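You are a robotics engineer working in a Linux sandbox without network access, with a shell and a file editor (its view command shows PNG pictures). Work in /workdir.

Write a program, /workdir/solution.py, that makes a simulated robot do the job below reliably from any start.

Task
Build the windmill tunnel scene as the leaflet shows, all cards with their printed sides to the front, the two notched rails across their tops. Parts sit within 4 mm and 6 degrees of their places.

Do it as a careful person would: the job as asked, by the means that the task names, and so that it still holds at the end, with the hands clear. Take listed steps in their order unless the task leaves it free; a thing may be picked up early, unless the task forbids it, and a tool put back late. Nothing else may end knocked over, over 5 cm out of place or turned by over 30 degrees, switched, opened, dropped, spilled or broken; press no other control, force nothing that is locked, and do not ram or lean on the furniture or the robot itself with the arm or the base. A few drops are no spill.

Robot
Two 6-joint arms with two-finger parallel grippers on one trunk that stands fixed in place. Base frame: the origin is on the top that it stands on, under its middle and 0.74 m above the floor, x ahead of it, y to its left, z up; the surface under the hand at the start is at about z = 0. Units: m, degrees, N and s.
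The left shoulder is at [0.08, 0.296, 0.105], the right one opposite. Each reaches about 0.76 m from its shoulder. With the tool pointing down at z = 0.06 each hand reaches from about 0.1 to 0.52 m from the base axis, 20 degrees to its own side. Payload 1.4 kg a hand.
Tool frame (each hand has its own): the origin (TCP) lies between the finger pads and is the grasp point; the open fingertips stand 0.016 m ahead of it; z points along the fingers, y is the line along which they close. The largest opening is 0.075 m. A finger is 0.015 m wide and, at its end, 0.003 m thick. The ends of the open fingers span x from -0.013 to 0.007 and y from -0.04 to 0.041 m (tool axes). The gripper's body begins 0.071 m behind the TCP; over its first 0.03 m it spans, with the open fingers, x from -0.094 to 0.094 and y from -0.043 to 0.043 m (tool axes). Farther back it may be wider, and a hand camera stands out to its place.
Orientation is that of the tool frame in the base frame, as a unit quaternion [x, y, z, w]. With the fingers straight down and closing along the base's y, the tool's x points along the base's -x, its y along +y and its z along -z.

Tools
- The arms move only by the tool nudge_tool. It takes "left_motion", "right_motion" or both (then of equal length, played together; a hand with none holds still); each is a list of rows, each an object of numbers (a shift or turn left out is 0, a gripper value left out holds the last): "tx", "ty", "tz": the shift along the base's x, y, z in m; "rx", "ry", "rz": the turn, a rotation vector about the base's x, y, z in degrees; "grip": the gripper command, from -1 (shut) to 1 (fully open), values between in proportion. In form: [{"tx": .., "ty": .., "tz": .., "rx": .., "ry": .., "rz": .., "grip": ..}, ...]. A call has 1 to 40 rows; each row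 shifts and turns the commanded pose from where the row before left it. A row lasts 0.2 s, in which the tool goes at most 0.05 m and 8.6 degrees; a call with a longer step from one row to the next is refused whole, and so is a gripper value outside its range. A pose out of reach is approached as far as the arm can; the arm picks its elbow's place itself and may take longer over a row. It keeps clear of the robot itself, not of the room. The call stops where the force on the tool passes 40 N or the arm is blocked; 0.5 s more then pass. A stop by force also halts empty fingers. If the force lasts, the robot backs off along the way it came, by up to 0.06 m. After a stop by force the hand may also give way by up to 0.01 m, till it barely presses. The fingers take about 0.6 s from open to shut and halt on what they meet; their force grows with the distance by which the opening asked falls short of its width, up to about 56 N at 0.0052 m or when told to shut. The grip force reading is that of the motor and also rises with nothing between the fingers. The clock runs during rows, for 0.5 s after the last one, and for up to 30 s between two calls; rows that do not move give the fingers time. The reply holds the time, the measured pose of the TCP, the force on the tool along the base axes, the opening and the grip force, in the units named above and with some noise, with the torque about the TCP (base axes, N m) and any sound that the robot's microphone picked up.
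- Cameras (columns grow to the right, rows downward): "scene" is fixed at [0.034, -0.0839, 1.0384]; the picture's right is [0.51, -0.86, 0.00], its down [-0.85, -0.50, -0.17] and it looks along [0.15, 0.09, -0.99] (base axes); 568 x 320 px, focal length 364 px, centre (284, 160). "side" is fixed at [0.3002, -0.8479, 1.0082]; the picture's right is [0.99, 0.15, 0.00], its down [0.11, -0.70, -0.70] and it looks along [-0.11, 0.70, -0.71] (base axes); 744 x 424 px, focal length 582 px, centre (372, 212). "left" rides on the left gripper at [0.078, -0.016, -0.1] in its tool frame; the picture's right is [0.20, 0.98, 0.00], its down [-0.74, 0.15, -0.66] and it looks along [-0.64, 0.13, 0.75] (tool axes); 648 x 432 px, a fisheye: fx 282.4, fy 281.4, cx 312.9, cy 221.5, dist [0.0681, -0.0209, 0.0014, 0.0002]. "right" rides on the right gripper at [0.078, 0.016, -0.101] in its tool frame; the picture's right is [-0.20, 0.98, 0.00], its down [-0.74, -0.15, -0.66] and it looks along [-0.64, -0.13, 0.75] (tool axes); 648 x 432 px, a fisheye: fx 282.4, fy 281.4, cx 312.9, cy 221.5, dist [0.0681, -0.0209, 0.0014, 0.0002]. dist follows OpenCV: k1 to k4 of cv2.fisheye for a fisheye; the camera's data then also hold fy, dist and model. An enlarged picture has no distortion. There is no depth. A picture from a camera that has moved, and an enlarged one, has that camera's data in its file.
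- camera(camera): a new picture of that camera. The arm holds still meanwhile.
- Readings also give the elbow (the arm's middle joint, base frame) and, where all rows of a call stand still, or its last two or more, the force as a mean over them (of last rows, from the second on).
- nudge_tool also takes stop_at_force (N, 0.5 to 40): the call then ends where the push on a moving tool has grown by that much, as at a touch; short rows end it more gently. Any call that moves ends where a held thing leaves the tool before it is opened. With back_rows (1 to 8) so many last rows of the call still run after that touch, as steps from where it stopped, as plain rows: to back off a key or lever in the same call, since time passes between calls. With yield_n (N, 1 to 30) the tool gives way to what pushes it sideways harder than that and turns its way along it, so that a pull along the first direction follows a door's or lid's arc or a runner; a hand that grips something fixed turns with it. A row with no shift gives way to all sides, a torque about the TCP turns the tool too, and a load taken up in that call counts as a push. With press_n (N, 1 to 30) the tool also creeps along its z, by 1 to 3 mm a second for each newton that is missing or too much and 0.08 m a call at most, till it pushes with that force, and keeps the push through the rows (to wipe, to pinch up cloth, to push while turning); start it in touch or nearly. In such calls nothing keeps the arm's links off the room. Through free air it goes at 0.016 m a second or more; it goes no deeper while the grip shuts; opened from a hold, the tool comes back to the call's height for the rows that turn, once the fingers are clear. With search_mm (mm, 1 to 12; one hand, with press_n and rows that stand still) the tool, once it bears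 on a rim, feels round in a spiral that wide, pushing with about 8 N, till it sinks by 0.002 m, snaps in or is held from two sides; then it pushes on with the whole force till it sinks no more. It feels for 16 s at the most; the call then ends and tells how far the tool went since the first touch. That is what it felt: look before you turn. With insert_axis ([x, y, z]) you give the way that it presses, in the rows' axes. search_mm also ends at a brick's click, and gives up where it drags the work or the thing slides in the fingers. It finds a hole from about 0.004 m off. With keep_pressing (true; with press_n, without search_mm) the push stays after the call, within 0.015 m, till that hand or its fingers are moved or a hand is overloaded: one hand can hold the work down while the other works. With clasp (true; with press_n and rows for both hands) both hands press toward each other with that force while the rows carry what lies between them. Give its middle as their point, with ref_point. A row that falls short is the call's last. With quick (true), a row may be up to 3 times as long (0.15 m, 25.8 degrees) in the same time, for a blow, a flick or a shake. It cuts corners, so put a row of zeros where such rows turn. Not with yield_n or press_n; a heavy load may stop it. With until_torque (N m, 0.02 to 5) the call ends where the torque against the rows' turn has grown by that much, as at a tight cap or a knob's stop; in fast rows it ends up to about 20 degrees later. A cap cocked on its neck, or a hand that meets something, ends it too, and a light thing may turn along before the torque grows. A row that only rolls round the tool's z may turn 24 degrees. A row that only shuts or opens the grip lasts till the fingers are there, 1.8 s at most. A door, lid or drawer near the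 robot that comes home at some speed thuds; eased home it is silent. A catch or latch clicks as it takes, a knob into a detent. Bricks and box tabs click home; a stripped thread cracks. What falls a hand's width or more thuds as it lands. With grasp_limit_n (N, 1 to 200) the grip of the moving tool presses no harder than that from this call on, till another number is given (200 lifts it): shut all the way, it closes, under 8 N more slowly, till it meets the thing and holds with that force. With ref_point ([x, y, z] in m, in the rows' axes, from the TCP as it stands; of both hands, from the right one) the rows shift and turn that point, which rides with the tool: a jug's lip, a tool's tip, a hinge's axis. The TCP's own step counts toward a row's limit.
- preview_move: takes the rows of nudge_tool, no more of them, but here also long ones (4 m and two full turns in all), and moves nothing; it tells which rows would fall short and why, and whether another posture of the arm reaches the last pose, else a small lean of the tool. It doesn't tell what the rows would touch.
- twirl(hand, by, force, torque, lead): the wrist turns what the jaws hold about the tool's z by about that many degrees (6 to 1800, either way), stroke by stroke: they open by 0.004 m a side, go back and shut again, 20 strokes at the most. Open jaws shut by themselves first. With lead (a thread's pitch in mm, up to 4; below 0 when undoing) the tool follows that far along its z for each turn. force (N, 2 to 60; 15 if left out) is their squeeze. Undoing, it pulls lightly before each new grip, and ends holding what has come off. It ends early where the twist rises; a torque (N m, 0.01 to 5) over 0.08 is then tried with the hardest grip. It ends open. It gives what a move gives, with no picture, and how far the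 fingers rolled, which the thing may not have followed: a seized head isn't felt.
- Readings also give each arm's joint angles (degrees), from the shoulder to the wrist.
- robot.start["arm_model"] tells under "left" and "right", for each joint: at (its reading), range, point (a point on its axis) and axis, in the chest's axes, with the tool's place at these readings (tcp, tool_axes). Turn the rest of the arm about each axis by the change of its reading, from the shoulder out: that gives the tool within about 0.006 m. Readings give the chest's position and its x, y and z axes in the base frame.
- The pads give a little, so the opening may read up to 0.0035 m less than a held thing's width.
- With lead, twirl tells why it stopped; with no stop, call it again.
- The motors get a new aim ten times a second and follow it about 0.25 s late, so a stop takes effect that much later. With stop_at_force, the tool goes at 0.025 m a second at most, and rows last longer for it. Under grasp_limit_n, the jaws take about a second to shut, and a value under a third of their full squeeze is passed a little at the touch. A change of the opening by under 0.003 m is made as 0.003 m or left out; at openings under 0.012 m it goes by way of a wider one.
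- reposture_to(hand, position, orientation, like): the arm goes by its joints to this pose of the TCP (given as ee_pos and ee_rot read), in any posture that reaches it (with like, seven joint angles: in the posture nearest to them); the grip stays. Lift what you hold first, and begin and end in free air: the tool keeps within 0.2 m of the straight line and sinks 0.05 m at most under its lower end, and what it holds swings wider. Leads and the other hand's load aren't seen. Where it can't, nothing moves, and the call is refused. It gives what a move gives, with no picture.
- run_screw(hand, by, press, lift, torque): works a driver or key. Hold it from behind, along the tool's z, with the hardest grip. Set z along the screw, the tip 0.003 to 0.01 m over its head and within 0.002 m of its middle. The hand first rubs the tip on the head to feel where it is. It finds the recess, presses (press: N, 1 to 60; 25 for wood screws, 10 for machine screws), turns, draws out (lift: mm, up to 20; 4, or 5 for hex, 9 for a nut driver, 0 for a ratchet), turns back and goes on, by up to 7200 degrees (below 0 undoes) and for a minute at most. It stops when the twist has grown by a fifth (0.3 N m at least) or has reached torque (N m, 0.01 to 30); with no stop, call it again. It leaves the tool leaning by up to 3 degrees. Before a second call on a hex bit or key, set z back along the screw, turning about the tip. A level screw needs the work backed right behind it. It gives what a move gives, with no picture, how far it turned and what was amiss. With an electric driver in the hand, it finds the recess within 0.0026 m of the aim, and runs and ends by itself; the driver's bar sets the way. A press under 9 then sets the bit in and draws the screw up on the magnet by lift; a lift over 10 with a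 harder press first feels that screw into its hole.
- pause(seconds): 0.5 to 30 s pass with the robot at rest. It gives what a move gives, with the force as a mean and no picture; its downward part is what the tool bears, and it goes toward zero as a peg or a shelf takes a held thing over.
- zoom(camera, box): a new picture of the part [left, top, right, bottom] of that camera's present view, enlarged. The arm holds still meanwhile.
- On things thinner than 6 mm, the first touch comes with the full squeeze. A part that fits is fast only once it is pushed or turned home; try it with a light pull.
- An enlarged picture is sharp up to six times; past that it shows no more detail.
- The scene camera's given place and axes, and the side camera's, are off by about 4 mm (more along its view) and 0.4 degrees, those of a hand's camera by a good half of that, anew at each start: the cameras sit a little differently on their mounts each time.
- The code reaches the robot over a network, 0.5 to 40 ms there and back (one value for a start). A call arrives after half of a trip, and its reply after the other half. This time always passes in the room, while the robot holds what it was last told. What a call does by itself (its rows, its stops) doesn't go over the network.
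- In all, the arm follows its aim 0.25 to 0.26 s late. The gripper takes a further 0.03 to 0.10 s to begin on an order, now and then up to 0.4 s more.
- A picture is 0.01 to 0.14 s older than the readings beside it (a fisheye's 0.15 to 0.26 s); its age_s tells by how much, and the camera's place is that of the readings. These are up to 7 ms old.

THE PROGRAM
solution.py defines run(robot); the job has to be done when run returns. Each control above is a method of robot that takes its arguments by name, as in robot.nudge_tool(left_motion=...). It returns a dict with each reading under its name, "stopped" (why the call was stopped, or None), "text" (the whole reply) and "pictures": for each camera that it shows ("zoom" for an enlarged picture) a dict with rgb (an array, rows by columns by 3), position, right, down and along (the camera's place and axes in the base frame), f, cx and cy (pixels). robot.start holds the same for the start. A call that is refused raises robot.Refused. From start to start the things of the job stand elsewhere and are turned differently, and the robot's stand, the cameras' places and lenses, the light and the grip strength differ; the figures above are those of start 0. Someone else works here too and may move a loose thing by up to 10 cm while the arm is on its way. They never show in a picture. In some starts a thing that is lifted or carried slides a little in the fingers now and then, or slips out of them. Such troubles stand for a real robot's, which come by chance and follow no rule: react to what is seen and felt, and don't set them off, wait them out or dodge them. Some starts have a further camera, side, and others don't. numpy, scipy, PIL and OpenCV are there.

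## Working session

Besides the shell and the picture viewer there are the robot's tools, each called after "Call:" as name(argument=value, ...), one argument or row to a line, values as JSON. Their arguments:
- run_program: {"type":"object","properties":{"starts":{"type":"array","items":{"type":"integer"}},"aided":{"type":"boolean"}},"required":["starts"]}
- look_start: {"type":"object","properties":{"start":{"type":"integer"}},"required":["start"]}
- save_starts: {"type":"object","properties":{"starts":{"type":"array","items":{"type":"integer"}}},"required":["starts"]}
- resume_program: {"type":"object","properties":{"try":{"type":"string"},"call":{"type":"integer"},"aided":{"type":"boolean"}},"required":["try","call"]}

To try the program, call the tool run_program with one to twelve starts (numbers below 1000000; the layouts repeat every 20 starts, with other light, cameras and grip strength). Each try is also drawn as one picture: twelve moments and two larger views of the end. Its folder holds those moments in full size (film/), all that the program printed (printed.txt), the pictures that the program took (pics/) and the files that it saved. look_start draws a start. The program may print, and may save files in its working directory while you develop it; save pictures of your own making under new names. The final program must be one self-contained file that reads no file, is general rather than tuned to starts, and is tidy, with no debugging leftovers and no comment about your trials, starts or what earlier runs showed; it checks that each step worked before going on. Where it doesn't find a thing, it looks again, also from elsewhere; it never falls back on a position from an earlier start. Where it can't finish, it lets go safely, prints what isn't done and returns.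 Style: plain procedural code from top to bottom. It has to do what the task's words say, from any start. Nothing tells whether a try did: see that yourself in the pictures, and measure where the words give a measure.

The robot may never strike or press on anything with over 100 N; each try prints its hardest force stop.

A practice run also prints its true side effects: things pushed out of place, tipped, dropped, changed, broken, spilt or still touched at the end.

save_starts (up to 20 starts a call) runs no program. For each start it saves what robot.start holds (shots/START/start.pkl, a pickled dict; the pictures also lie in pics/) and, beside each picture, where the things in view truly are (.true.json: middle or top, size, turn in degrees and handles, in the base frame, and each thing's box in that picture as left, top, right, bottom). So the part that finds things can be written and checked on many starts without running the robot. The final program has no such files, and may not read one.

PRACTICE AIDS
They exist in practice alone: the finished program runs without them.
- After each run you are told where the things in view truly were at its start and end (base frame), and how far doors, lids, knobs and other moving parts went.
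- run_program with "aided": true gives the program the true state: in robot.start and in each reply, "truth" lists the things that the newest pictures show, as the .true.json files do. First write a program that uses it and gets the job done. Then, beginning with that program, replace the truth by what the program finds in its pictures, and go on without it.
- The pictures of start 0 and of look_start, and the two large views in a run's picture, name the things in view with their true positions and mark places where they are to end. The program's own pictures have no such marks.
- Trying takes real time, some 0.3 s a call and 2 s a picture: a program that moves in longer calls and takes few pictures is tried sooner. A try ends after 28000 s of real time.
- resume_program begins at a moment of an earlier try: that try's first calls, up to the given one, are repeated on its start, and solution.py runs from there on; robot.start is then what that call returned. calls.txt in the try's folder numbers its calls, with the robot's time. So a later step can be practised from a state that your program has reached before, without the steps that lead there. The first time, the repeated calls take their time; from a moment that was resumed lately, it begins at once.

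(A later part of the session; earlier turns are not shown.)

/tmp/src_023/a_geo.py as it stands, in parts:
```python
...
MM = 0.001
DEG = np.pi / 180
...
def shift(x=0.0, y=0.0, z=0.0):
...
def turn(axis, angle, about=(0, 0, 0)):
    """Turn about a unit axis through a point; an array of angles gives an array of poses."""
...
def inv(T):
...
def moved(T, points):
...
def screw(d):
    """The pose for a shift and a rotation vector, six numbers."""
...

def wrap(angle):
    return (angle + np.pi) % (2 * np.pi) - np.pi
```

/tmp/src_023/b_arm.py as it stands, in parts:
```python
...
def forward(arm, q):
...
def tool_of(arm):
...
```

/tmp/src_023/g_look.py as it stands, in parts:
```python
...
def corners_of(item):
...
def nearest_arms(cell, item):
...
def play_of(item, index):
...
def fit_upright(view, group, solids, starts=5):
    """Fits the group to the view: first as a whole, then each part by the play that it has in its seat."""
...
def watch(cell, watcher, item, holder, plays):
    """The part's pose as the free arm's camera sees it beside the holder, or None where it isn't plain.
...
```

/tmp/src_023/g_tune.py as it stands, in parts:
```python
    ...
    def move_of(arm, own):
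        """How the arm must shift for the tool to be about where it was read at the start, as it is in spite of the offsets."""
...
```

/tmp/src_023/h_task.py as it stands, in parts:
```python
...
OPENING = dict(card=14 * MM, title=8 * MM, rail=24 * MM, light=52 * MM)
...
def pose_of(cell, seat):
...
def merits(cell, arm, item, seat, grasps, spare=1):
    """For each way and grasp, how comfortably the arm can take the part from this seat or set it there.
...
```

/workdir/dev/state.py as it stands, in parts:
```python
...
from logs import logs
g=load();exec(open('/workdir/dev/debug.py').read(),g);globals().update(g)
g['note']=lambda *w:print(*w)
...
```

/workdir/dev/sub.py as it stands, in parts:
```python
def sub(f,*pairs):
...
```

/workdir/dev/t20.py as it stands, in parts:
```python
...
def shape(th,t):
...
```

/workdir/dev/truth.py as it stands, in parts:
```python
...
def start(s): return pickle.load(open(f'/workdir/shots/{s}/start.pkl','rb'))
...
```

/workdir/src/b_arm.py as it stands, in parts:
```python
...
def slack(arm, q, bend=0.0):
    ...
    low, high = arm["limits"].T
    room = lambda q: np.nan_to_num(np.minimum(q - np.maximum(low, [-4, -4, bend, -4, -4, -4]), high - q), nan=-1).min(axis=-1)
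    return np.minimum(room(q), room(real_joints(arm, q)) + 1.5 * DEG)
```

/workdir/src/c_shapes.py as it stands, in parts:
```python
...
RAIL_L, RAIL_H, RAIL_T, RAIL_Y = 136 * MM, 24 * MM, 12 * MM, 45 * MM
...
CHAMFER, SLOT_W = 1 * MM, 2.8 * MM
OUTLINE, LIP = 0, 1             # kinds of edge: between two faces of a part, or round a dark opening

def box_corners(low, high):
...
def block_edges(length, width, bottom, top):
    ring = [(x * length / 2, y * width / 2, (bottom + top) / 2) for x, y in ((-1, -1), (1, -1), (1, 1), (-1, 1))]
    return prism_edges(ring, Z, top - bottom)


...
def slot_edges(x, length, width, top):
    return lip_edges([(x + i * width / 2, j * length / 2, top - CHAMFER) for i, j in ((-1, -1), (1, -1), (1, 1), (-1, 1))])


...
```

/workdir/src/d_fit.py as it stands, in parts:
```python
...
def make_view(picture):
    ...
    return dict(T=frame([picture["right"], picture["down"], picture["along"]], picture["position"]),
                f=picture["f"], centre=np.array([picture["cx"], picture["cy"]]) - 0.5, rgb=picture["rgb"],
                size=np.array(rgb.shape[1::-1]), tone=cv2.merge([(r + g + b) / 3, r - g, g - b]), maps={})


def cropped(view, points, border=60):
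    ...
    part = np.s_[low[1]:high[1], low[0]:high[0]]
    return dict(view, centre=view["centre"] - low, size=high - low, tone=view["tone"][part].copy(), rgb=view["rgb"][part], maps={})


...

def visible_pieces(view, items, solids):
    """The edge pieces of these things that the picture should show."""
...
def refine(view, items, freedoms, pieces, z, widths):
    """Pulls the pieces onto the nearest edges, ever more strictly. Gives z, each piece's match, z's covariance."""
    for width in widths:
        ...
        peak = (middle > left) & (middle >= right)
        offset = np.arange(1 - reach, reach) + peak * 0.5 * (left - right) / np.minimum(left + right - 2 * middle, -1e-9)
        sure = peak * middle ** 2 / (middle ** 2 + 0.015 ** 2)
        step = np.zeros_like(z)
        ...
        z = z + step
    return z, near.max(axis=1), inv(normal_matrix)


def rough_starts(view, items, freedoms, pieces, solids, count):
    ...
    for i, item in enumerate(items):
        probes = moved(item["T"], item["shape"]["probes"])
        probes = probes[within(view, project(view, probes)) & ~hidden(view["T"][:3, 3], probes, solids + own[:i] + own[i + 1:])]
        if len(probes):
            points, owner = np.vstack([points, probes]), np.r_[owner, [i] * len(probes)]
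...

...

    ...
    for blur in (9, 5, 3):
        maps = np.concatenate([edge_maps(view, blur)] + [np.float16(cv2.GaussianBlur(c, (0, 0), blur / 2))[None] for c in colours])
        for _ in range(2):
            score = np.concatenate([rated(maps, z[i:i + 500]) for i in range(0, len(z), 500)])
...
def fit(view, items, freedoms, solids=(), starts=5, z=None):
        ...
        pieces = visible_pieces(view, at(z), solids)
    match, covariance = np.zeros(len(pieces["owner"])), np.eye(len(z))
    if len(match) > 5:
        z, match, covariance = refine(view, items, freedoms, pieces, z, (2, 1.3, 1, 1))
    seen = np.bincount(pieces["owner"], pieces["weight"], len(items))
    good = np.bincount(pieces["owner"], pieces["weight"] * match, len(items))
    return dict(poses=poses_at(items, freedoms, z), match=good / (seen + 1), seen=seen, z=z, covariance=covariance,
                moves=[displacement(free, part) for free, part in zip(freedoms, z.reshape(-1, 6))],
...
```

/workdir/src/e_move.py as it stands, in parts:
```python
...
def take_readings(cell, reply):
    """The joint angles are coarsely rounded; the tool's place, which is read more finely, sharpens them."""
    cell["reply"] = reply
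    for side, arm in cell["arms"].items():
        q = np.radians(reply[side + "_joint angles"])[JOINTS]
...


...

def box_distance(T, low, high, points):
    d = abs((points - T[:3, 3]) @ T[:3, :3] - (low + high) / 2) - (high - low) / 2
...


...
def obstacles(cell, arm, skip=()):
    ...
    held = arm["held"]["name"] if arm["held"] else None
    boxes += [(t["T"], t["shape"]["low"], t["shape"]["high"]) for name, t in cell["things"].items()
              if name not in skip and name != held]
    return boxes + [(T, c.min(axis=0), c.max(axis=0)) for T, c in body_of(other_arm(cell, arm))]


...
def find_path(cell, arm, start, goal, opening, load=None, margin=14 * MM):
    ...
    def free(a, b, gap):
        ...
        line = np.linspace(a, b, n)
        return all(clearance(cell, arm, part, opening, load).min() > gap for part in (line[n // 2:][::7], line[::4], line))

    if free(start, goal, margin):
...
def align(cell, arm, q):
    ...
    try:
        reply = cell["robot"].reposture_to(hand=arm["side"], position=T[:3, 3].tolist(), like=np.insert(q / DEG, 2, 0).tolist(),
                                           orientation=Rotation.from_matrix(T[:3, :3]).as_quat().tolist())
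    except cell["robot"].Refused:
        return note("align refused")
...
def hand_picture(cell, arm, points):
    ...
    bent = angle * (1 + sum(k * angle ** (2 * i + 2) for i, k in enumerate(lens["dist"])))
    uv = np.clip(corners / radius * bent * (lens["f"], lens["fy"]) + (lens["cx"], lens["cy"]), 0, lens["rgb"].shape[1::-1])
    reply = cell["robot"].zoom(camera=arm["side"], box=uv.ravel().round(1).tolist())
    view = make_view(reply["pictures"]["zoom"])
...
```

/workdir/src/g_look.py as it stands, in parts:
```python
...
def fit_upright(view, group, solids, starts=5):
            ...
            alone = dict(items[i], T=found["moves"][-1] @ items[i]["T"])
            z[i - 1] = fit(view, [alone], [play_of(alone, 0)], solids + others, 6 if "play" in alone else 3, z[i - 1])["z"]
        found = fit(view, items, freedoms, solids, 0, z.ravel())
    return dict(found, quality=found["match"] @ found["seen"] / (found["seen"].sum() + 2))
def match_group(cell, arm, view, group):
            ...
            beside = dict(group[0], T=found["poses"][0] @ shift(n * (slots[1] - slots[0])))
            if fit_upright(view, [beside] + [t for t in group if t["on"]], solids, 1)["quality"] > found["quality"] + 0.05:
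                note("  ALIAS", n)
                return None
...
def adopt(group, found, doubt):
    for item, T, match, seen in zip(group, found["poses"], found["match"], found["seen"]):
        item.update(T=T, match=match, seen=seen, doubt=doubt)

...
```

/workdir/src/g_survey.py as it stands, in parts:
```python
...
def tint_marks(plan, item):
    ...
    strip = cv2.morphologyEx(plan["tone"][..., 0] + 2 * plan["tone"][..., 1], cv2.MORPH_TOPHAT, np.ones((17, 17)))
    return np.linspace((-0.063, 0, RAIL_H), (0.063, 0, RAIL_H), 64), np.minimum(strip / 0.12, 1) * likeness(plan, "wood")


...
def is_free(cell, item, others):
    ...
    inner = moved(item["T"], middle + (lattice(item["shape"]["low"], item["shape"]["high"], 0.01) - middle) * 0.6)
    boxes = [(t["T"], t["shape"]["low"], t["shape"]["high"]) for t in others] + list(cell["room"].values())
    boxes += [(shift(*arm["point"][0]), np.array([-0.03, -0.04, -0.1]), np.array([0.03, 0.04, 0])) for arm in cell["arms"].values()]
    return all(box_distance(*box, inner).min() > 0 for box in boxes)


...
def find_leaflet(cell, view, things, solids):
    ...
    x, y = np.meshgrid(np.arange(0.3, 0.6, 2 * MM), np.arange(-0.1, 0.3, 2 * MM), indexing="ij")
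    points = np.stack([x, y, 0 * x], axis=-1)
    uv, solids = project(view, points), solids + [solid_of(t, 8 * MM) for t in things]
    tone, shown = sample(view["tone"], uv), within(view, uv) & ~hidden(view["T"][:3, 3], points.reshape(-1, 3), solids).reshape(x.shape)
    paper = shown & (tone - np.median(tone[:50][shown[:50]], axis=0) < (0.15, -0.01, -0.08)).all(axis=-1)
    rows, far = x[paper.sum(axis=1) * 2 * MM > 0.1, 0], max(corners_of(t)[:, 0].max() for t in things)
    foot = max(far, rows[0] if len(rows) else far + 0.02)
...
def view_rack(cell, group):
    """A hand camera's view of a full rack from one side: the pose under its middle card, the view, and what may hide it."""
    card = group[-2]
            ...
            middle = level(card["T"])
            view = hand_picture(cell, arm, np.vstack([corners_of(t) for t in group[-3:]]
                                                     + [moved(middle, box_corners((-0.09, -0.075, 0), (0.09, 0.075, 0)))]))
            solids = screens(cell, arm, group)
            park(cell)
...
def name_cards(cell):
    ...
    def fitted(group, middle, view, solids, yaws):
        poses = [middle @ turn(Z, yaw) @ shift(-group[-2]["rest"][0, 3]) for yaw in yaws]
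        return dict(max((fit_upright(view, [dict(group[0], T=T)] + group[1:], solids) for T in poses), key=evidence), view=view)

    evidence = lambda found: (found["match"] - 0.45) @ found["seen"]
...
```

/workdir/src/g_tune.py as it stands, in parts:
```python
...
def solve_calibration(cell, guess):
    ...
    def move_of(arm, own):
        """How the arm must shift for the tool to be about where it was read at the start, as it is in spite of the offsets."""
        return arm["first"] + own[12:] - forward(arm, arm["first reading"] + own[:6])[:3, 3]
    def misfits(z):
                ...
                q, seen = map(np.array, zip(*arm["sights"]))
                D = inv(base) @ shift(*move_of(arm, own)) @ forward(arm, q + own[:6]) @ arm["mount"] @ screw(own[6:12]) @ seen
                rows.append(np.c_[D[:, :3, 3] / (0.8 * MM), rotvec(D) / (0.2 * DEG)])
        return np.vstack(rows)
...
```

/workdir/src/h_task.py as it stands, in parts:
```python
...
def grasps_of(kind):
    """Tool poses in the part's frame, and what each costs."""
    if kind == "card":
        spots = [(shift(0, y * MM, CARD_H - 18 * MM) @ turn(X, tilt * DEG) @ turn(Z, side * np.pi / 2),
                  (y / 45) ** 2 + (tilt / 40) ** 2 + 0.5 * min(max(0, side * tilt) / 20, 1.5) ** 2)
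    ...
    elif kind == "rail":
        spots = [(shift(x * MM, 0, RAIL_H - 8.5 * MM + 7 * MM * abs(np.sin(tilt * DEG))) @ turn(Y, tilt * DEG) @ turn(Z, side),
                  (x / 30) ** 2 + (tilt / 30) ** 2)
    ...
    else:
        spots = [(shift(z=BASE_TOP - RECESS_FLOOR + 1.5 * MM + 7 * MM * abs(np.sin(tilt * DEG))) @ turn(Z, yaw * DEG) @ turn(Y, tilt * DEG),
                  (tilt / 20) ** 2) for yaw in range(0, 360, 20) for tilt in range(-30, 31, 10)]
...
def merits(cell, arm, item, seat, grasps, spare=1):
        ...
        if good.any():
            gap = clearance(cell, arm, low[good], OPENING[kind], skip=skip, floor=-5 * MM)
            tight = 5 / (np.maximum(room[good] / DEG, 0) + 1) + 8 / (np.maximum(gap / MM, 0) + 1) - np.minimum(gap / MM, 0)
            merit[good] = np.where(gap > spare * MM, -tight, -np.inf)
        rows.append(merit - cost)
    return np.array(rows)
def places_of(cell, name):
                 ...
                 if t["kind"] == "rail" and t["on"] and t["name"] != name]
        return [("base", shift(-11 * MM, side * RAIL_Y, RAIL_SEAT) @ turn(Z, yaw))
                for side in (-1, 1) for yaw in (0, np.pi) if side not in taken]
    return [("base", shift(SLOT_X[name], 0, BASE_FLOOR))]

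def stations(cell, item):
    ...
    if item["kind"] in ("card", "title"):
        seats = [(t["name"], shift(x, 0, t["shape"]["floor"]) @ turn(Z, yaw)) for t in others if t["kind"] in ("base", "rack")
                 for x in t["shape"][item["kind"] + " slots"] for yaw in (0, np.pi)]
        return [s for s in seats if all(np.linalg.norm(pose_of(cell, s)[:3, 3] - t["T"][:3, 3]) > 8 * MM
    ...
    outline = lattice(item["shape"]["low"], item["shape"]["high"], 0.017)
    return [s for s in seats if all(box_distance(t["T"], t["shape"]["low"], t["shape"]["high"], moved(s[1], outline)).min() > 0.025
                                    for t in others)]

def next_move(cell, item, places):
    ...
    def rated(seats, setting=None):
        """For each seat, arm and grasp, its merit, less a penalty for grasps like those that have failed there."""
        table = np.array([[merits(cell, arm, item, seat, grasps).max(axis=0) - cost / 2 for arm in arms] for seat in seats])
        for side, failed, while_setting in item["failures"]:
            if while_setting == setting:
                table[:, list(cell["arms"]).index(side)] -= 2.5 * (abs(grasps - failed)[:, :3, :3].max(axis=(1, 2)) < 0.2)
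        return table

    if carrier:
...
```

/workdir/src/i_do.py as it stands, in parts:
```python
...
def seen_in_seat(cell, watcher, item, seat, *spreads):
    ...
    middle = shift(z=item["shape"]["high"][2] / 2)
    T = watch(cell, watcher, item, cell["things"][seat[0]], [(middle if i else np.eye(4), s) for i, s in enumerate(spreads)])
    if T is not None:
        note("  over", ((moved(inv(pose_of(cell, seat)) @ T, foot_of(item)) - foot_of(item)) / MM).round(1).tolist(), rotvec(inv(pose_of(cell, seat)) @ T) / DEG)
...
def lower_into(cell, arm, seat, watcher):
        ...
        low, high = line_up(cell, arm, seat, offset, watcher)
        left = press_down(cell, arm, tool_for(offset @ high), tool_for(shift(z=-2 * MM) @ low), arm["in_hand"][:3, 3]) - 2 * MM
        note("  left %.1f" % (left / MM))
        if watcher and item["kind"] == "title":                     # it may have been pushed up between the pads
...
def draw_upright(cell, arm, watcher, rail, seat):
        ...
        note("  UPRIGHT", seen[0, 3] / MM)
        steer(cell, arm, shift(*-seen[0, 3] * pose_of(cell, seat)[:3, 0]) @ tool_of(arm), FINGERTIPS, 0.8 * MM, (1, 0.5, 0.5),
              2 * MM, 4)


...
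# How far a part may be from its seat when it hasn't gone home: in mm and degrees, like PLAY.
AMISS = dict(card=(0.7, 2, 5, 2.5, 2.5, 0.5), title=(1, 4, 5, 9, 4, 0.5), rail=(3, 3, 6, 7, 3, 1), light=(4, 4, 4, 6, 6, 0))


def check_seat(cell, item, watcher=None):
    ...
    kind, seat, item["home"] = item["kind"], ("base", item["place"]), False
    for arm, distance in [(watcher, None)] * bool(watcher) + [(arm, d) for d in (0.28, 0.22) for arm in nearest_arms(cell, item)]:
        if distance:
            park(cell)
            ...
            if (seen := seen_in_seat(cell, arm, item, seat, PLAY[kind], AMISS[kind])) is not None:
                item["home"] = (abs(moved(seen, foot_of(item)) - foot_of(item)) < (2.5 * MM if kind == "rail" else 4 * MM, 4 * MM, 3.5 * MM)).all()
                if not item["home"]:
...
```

```bash
cd /workdir && cp -r src dev/src_024 && dev/r.sh <<'EOF'
from sub import sub
sub('src/a_geo.py', ('''def wrap(angle):
    return (angle + np.pi) % (2 * np.pi) - np.pi


''', ''))
sub('src/b_arm.py', ('''    room = lambda q: np.nan_to_num(np.minimum(q - np.maximum(low, [-4, -4, bend, -4, -4, -4]), high - q), nan=-1).min(axis=-1)
''', '''    low = np.maximum(low, [-4, -4, bend, -4, -4, -4])
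    room = lambda q: np.nan_to_num(np.minimum(q - low, high - q), nan=-1).min(axis=-1)
'''))
sub('src/c_shapes.py', ('''    ring = [(x * length / 2, y * width / 2, (bottom + top) / 2) for x, y in ((-1, -1), (1, -1), (1, 1), (-1, 1))]
''', '''    ring = [(i * length / 2, j * width / 2, (bottom + top) / 2) for i, j in CORNERS]
'''), ('''for i, j in ((-1, -1), (1, -1), (1, 1), (-1, 1))])''', 'for i, j in CORNERS])'),
 ('OUTLINE, LIP = 0, 1 ', 'CORNERS = ((-1, -1), (1, -1), (1, 1), (-1, 1))\nOUTLINE, LIP = 0, 1 '))
sub('src/d_fit.py', ('''tone=view["tone"][part].copy(), rgb=view["rgb"][part], maps={})''', '''tone=view["tone"][part].copy(), maps={})'''),
 ('''np.array([picture["cx"], picture["cy"]]) - 0.5, rgb=picture["rgb"],''', '''np.array([picture["cx"], picture["cy"]]) - 0.5,'''),
 ('''        offset = np.arange(1 - reach, reach) + peak * 0.5 * (left - right) / np.minimum(left + right - 2 * middle, -1e-9)
''', '''        curve = np.minimum(left + right - 2 * middle, -1e-9)
        offset = np.arange(1 - reach, reach) + peak * 0.5 * (left - right) / curve
'''),
 ('''        probes = moved(item["T"], item["shape"]["probes"])
        probes = probes[within(view, project(view, probes)) & ~hidden(view["T"][:3, 3], probes, solids + own[:i] + own[i + 1:])]
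''', '''        probes = moved(item["T"], item["shape"]["probes"])
        probes = probes[shown(view, probes, solids + own[:i] + own[i + 1:])]
'''),
 ('''def visible_pieces(''', '''def shown(view, points, solids):
    return within(view, project(view, points)) & ~hidden(view["T"][:3, 3], points, solids)


def visible_pieces('''),
 ('''        maps = np.concatenate([edge_maps(view, blur)] + [np.float16(cv2.GaussianBlur(c, (0, 0), blur / 2))[None] for c in colours])
''', '''        tints = [np.float16(cv2.GaussianBlur(c, (0, 0), blur / 2))[None] for c in colours]
        maps = np.concatenate([edge_maps(view, blur)] + tints)
'''),
 ("Gives z, each piece's match, z's covariance.", "Gives z and how well each piece matches."),
 ("    return z, near.max(axis=1), inv(normal_matrix)", "    return z, near.max(axis=1)"),
 ('''    match, covariance = np.zeros(len(pieces["owner"])), np.eye(len(z))''', '''    match = np.zeros(len(pieces["owner"]))'''),
 ("z, match, covariance = refine", "z, match = refine"), (" z=z, covariance=covariance,", " z=z,"))
sub('src/e_move.py', ('''    cell["reply"] = reply
''', ''),
 ('''        return all(clearance(cell, arm, part, opening, load).min() > gap for part in (line[n // 2:][::7], line[::4], line))
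''', '''        coarse_to_fine = line[n // 2:][::7], line[::4], line
        return all(clearance(cell, arm, part, opening, load).min() > gap for part in coarse_to_fine)
'''),
 ('''position=T[:3, 3].tolist(), like=np.insert(q / DEG, 2, 0).tolist(),
                                           orientation=Rotation.from_matrix(T[:3, :3]).as_quat().tolist())''',
  '''position=T[:3, 3].tolist(),
                                           orientation=Rotation.from_matrix(T[:3, :3]).as_quat().tolist(),
                                           like=np.insert(q / DEG, 2, 0).tolist())'''),
 ('''    uv = np.clip(corners / radius * bent * (lens["f"], lens["fy"]) + (lens["cx"], lens["cy"]), 0, lens["rgb"].shape[1::-1])
''', '''    uv = corners / radius * bent * (lens["f"], lens["fy"]) + (lens["cx"], lens["cy"])
    uv = np.clip(uv, 0, lens["rgb"].shape[1::-1])
'''))
sub('src/g_look.py', ('''            z[i - 1] = fit(view, [alone], [play_of(alone, 0)], solids + others, 6 if "play" in alone else 3, z[i - 1])["z"]
''', '''            tries = 6 if "play" in alone else 3
            z[i - 1] = fit(view, [alone], [play_of(alone, 0)], solids + others, tries, z[i - 1])["z"]
'''),
 ('''            if fit_upright(view, [beside] + [t for t in group if t["on"]], solids, 1)["quality"] > found["quality"] + 0.05:
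''', '''            rival = fit_upright(view, [beside] + [t for t in group if t["on"]], solids, 1)
            if rival["quality"] > found["quality"] + 0.05:
'''),
 ('''    for item, T, match, seen in zip(group, found["poses"], found["match"], found["seen"]):
        item.update(T=T, match=match, seen=seen, doubt=doubt)''', '''    for item, T, match in zip(group, found["poses"], found["match"]):
        item.update(T=T, match=match, doubt=doubt)'''))
sub('src/g_survey.py', ('''    return np.linspace((-0.063, 0, RAIL_H), (0.063, 0, RAIL_H), 64), np.minimum(strip / 0.12, 1) * likeness(plan, "wood")
''', '''    ridge = np.linspace((-0.063, 0, RAIL_H), (0.063, 0, RAIL_H), 64)
    return ridge, np.minimum(strip / 0.12, 1) * likeness(plan, "wood")
'''),
 ('''    boxes += [(shift(*arm["point"][0]), np.array([-0.03, -0.04, -0.1]), np.array([0.03, 0.04, 0])) for arm in cell["arms"].values()]
''', '''    boxes += [(shift(*arm["point"][0]), np.array([-0.03, -0.04, -0.1]), np.array([0.03, 0.04, 0]))
              for arm in cell["arms"].values()]
'''),
 ('''    points = np.stack([x, y, 0 * x], axis=-1)
    uv, solids = project(view, points), solids + [solid_of(t, 8 * MM) for t in things]
    tone, shown = sample(view["tone"], uv), within(view, uv) & ~hidden(view["T"][:3, 3], points.reshape(-1, 3), solids).reshape(x.shape)
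    paper = shown & (tone - np.median(tone[:50][shown[:50]], axis=0) < (0.15, -0.01, -0.08)).all(axis=-1)
''', '''    points = np.stack([x, y, 0 * x], axis=-1)
    tone = sample(view["tone"], project(view, points))
    bare = shown(view, points.reshape(-1, 3), solids + [solid_of(t, 8 * MM) for t in things]).reshape(x.shape)
    paper = bare & (tone - np.median(tone[:50][bare[:50]], axis=0) < (0.15, -0.01, -0.08)).all(axis=-1)
'''),
 ("A hand camera's view of a full rack from one side: the pose under its middle card, the view, and what may hide it.",
  "Looks at a full rack from one side. Gives the pose under its middle card, the view, and what may hide it."),
 ('''            view = hand_picture(cell, arm, np.vstack([corners_of(t) for t in group[-3:]]
                                                     + [moved(middle, box_corners((-0.09, -0.075, 0), (0.09, 0.075, 0)))]))
''', '''            ground = moved(middle, box_corners((-0.09, -0.075, 0), (0.09, 0.075, 0)))
            view = hand_picture(cell, arm, np.vstack([corners_of(t) for t in group[-3:]] + [ground]))
'''),
 ('''        return dict(max((fit_upright(view, [dict(group[0], T=T)] + group[1:], solids) for T in poses), key=evidence), view=view)
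''', '''        fits = (fit_upright(view, [dict(group[0], T=T)] + group[1:], solids) for T in poses)
        return dict(max(fits, key=evidence), view=view)
'''))
sub('src/g_tune.py', ("How the arm must shift for the tool to be about where it was read at the start, as it is in spite of the offsets.",
  "The arm's shift that, in spite of the offsets, leaves the tool about where it was read at the start."),
 ('''                D = inv(base) @ shift(*move_of(arm, own)) @ forward(arm, q + own[:6]) @ arm["mount"] @ screw(own[6:12]) @ seen
''', '''                eyes = shift(*move_of(arm, own)) @ forward(arm, q + own[:6]) @ arm["mount"] @ screw(own[6:12])
                D = inv(base) @ eyes @ seen
'''))
sub('src/h_task.py', ('''    if kind == "card":
        spots = [(shift(0, y''', '''    raised = lambda tilt: 7 * MM * abs(np.sin(tilt * DEG))         # a tilted fingertip dips by one corner
    if kind == "card":
        spots = [(shift(0, y'''),
 ("RAIL_H - 8.5 * MM + 7 * MM * abs(np.sin(tilt * DEG)))", "RAIL_H - 8.5 * MM + raised(tilt))"),
 ("1.5 * MM + 7 * MM * abs(np.sin(tilt * DEG)))", "1.5 * MM + raised(tilt))"),
 ('''            gap = clearance(cell, arm, low[good], OPENING[kind], skip=skip, floor=-5 * MM)
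            tight = 5 / (np.maximum(room[good] / DEG, 0) + 1) + 8 / (np.maximum(gap / MM, 0) + 1) - np.minimum(gap / MM, 0)
            merit[good] = np.where(gap > spare * MM, -tight, -np.inf)
''', '''            gap = clearance(cell, arm, low[good], OPENING[kind], skip=skip, floor=-5 * MM) / MM
            tight = 5 / (np.maximum(room[good] / DEG, 0) + 1) + 8 / (np.maximum(gap, 0) + 1) - np.minimum(gap, 0)
            merit[good] = np.where(gap > spare, -tight, -np.inf)
'''),
 ('''turn(Z, yaw)) for t in others if t["kind"] in ("base", "rack")
                 for x in''', '''turn(Z, yaw))
                 for t in others if t["kind"] in ("base", "rack")
                 for x in'''),
 ('''    return [s for s in seats if all(box_distance(t["T"], t["shape"]["low"], t["shape"]["high"], moved(s[1], outline)).min() > 0.025
                                    for t in others)]''', '''    return [s for s in seats if all(box_distance(*box_of(t), moved(s[1], outline)).min() > 0.025 for t in others)]'''),
 ('''        table = np.array([[merits(cell, arm, item, seat, grasps).max(axis=0) - cost / 2 for arm in arms] for seat in seats])
''', '''        table = np.array([[merits(cell, arm, item, seat, grasps).max(axis=0) for arm in arms] for seat in seats])
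'''),
 ('''                table[:, list(cell["arms"]).index(side)] -= 2.5 * (abs(grasps - failed)[:, :3, :3].max(axis=(1, 2)) < 0.2)
        return table
''', '''                alike = abs(grasps - failed)[:, :3, :3].max(axis=(1, 2)) < 0.2
                table[:, list(cell["arms"]).index(side)] -= 2.5 * alike
        return table - cost / 2
'''))
sub('src/e_move.py', ('''    boxes += [(t["T"], t["shape"]["low"], t["shape"]["high"]) for name, t in cell["things"].items()
              if name not in skip and name != held]''', '''    boxes += [box_of(t) for name, t in cell["things"].items() if name not in skip and name != held]'''),
 ('''def box_distance(''', '''def box_of(item):
    return item["T"], item["shape"]["low"], item["shape"]["high"]


def box_distance('''))
sub('src/g_survey.py', ('''[(t["T"], t["shape"]["low"], t["shape"]["high"]) for t in others]''', "[box_of(t) for t in others]"))
sub('src/i_do.py', ('''    T = watch(cell, watcher, item, cell["things"][seat[0]], [(middle if i else np.eye(4), s) for i, s in enumerate(spreads)])
''', '''    plays = [(middle if i else np.eye(4), spread) for i, spread in enumerate(spreads)]
    T = watch(cell, watcher, item, cell["things"][seat[0]], plays)
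'''),
 ('''        left = press_down(cell, arm, tool_for(offset @ high), tool_for(shift(z=-2 * MM) @ low), arm["in_hand"][:3, 3]) - 2 * MM
''', '''        beyond = tool_for(shift(z=-2 * MM) @ low)
        left = press_down(cell, arm, tool_for(offset @ high), beyond, arm["in_hand"][:3, 3]) - 2 * MM
'''),
 ('''        steer(cell, arm, shift(*-seen[0, 3] * pose_of(cell, seat)[:3, 0]) @ tool_of(arm), FINGERTIPS, 0.8 * MM, (1, 0.5, 0.5),
              2 * MM, 4)
''', '''        goal = shift(*-seen[0, 3] * pose_of(cell, seat)[:3, 0]) @ tool_of(arm)
        steer(cell, arm, goal, FINGERTIPS, 0.8 * MM, (1, 0.5, 0.5), 2 * MM, 4)
'''),
 ('''title=(1, 4, 5, 9, 4, 0.5), rail=''', '''title=(1, 4, 5, 9, 4, 0.5),
             rail='''),
 ('''    for arm, distance in [(watcher, None)] * bool(watcher) + [(arm, d) for d in (0.28, 0.22) for arm in nearest_arms(cell, item)]:
''', '''    allowance = np.array([2.5 if kind == "rail" else 4, 4, 3.5]) * MM
    elsewhere = [(arm, distance) for distance in (0.28, 0.22) for arm in nearest_arms(cell, item)]
    for arm, distance in [(watcher, None)] * bool(watcher) + elsewhere:
'''),
 ('''< (2.5 * MM if kind == "rail" else 4 * MM, 4 * MM, 3.5 * MM)).all()''', "< allowance).all()"))
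# debug keeps the pictures by itself
s = open('/workdir/dev/debug.py').read()
s += '''_make_view, _cropped = make_view, cropped
def make_view(picture): return dict(_make_view(picture), rgb=picture["rgb"])
def cropped(view, points, border=60):
    v = _cropped(view, points, border); low = np.int32(np.round(view["centre"] - v["centre"]))
    return dict(v, rgb=view["rgb"][low[1]:low[1] + v["size"][1], low[0]:low[0] + v["size"][0]])
'''
open('/workdir/dev/debug.py', 'w').write(s)
EOF
python3 dev/final.py; awk 'length>120{print NR": "$0}' solution.py; grep -n '"rgb"' solution.py
```

```text
undefined: set()
never used: {'_', 'run', 'wrap'}
keys never read: {'mast', 'covariance'}
1837 lines; longer than 120: 32 longest 147
168:     room = lambda q: np.nan_to_num(np.minimum(q - np.maximum(low, [-4, -4, bend, -4, -4, -4]), high - q), nan=-1).min(axis=-1)
216:     return lip_edges([(x + i * width / 2, j * length / 2, top - CHAMFER) for i, j in ((-1, -1), (1, -1), (1, 1), (-1, 1))])
348:     return dict(view, centre=view["centre"] - low, size=high - low, tone=view["tone"][part].copy(), rgb=view["rgb"][part], maps={})
504:         offset = np.arange(1 - reach, reach) + peak * 0.5 * (left - right) / np.minimum(left + right - 2 * middle, -1e-9)
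530:         probes = probes[within(view, project(view, probes)) & ~hidden(view["T"][:3, 3], probes, solids + own[:i] + own[i + 1:])]
551:         maps = np.concatenate([edge_maps(view, blur)] + [np.float16(cv2.GaussianBlur(c, (0, 0), blur / 2))[None] for c in colours])
847:         return all(clearance(cell, arm, part, opening, load).min() > gap for part in (line[n // 2:][::7], line[::4], line))
872:         reply = cell["robot"].reposture_to(hand=arm["side"], position=T[:3, 3].tolist(), like=np.insert(q / DEG, 2, 0).tolist(),
933:     uv = np.clip(corners / radius * bent * (lens["f"], lens["fy"]) + (lens["cx"], lens["cy"]), 0, lens["rgb"].shape[1::-1])
1022:             z[i - 1] = fit(view, [alone], [play_of(alone, 0)], solids + others, 6 if "play" in alone else 3, z[i - 1])["z"]
1035:             if fit_upright(view, [beside] + [t for t in group if t["on"]], solids, 1)["quality"] > found["quality"] + 0.05:
1167:     return np.linspace((-0.063, 0, RAIL_H), (0.063, 0, RAIL_H), 64), np.minimum(strip / 0.12, 1) * likeness(plan, "wood")
1206:     boxes += [(shift(*arm["point"][0]), np.array([-0.03, -0.04, -0.1]), np.array([0.03, 0.04, 0])) for arm in cell["arms"].values()]
1256:     tone, shown = sample(view["tone"], uv), within(view, uv) & ~hidden(view["T"][:3, 3], points.reshape(-1, 3), solids).reshape(x.shape)
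1299:     """A hand camera's view of a full rack from one side: the pose under its middle card, the view, and what may hide it."""
1305:                                                      + [moved(middle, box_corners((-0.09, -0.075, 0), (0.09, 0.075, 0)))]))
1334:         return dict(max((fit_upright(view, [dict(group[0], T=T)] + group[1:], solids) for T in poses), key=evidence), view=view)
1364:         """How the arm must shift for the tool to be about where it was read at the start, as it is in spite of the offsets."""
1373:                 D = inv(base) @ shift(*move_of(arm, own)) @ forward(arm, q + own[:6]) @ arm["mount"] @ screw(own[6:12]) @ seen
1443:         spots = [(shift(x * MM, 0, RAIL_H - 8.5 * MM + 7 * MM * abs(np.sin(tilt * DEG))) @ turn(Y, tilt * DEG) @ turn(Z, side),
1447:         spots = [(shift(z=BASE_TOP - RECESS_FLOOR + 1.5 * MM + 7 * MM * abs(np.sin(tilt * DEG))) @ turn(Z, yaw * DEG) @ turn(Y, tilt * DEG),
1491:             tight = 5 / (np.maximum(room[good] / DEG, 0) + 1) + 8 / (np.maximum(gap / MM, 0) + 1) - np.minimum(gap / MM, 0)
1513:         seats = [(t["name"], shift(x, 0, t["shape"]["floor"]) @ turn(Z, yaw)) for t in others if t["kind"] in ("base", "rack")
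1520:     return [s for s in seats if all(box_distance(t["T"], t["shape"]["low"], t["shape"]["high"], moved(s[1], outline)).min() > 0.025
1534:         table = np.array([[merits(cell, arm, item, seat, grasps).max(axis=0) - cost / 2 for arm in arms] for seat in seats])
1537:                 table[:, list(cell["arms"]).index(side)] -= 2.5 * (abs(grasps - failed)[:, :3, :3].max(axis=(1, 2)) < 0.2)
1663:     T = watch(cell, watcher, item, cell["things"][seat[0]], [(middle if i else np.eye(4), s) for i, s in enumerate(spreads)])
1675:         left = press_down(cell, arm, tool_for(offset @ high), tool_for(shift(z=-2 * MM) @ low), arm["in_hand"][:3, 3]) - 2 * MM
1691:         steer(cell, arm, shift(*-seen[0, 3] * pose_of(cell, seat)[:3, 0]) @ tool_of(arm), FINGERTIPS, 0.8 * MM, (1, 0.5, 0.5),
1702: AMISS = dict(card=(0.7, 2, 5, 2.5, 2.5, 0.5), title=(1, 4, 5, 9, 4, 0.5), rail=(3, 3, 6, 7, 3, 1), light=(4, 4, 4, 6, 6, 0))
1708:     for arm, distance in [(watcher, None)] * bool(watcher) + [(arm, d) for d in (0.28, 0.22) for arm in nearest_arms(cell, item)]:
1713:                 item["home"] = (abs(moved(seen, foot_of(item)) - foot_of(item)) < (2.5 * MM if kind == "rail" else 4 * MM, 4 * MM, 3.5 * MM)).all()
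335:    rgb = cv2.GaussianBlur(picture["rgb"].astype(np.float32), (0, 0), 0.8)
338:                f=picture["f"], centre=np.array([picture["cx"], picture["cy"]]) - 0.5, rgb=picture["rgb"],
348:    return dict(view, centre=view["centre"] - low, size=high - low, tone=view["tone"][part].copy(), rgb=view["rgb"][part], maps={})
933:    uv = np.clip(corners / radius * bent * (lens["f"], lens["fy"]) + (lens["cx"], lens["cy"]), 0, lens["rgb"].shape[1::-1])
954:            cv2.warpAffine(part["rgb"], M, rgb.shape[1::-1], rgb, cv2.INTER_CUBIC, cv2.BORDER_TRANSPARENT)Traceback (most recent call last):
  File "/tmp/r_7911.py", line 2, in <module>
    sub('src/a_geo.py', ('''def wrap(angle):
    ~~~^^^^^^^^^^^^^^^^^^^^^^^^^^^^^^^^^^^^^
        return (angle + np.pi) % (2 * np.pi) - np.pi
        ^^^^^^^^^^^^^^^^^^^^^^^^^^^^^^^^^^^^^^^^^^^^
    
    
    
    
    ''', ''))
    ^^^^^^^^^
  File "/workdir/dev/sub.py", line 4, in sub
    assert a in s,(f,a);s=s.replace(a,b)
           ^^^^^^
AssertionError: ('/workdir/src/a_geo.py', 'def wrap(angle):\n    return (angle + np.pi) % (2 * np.pi) - np.pi\n\n\n')
```

```bash
cd /workdir && cat dev/r.sh; ls /tmp/r_7911.py && tail -5 src/a_geo.py | cat -A | cut -c1-60 && printf '\n' >> src/a_geo.py && dev/r.sh < /tmp/r_7911.py; python3 dev/final.py; awk 'length>120{print NR": "$0}' solution.py | cut -c1-80; grep -n '"rgb"' solution.py | cut -c1-80
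```

```text
#!/bin/bash
# run a script from stdin with the dev helpers on the path
cd /workdir/dev; cat > /tmp/r_$$.py; PYTHONPATH=/workdir/dev:$PYTHONPATH python3 /tmp/r_$$.py "$@"
/tmp/r_7911.py
$
$
def wrap(angle):$
    return (angle + np.pi) % (2 * np.pi) - np.pi$
$
undefined: set()
never used: {'_', 'run'}
keys never read: {'mast'}
1859 lines; longer than 120: 0 longest 120
333:    rgb = cv2.GaussianBlur(picture["rgb"].astype(np.float32), (0, 0), 0.8)
942:    uv = np.clip(uv, 0, lens["rgb"].shape[1::-1])
963:            cv2.warpAffine(part["rgb"], M, rgb.shape[1::-1], rgb, cv2.INTER_
```

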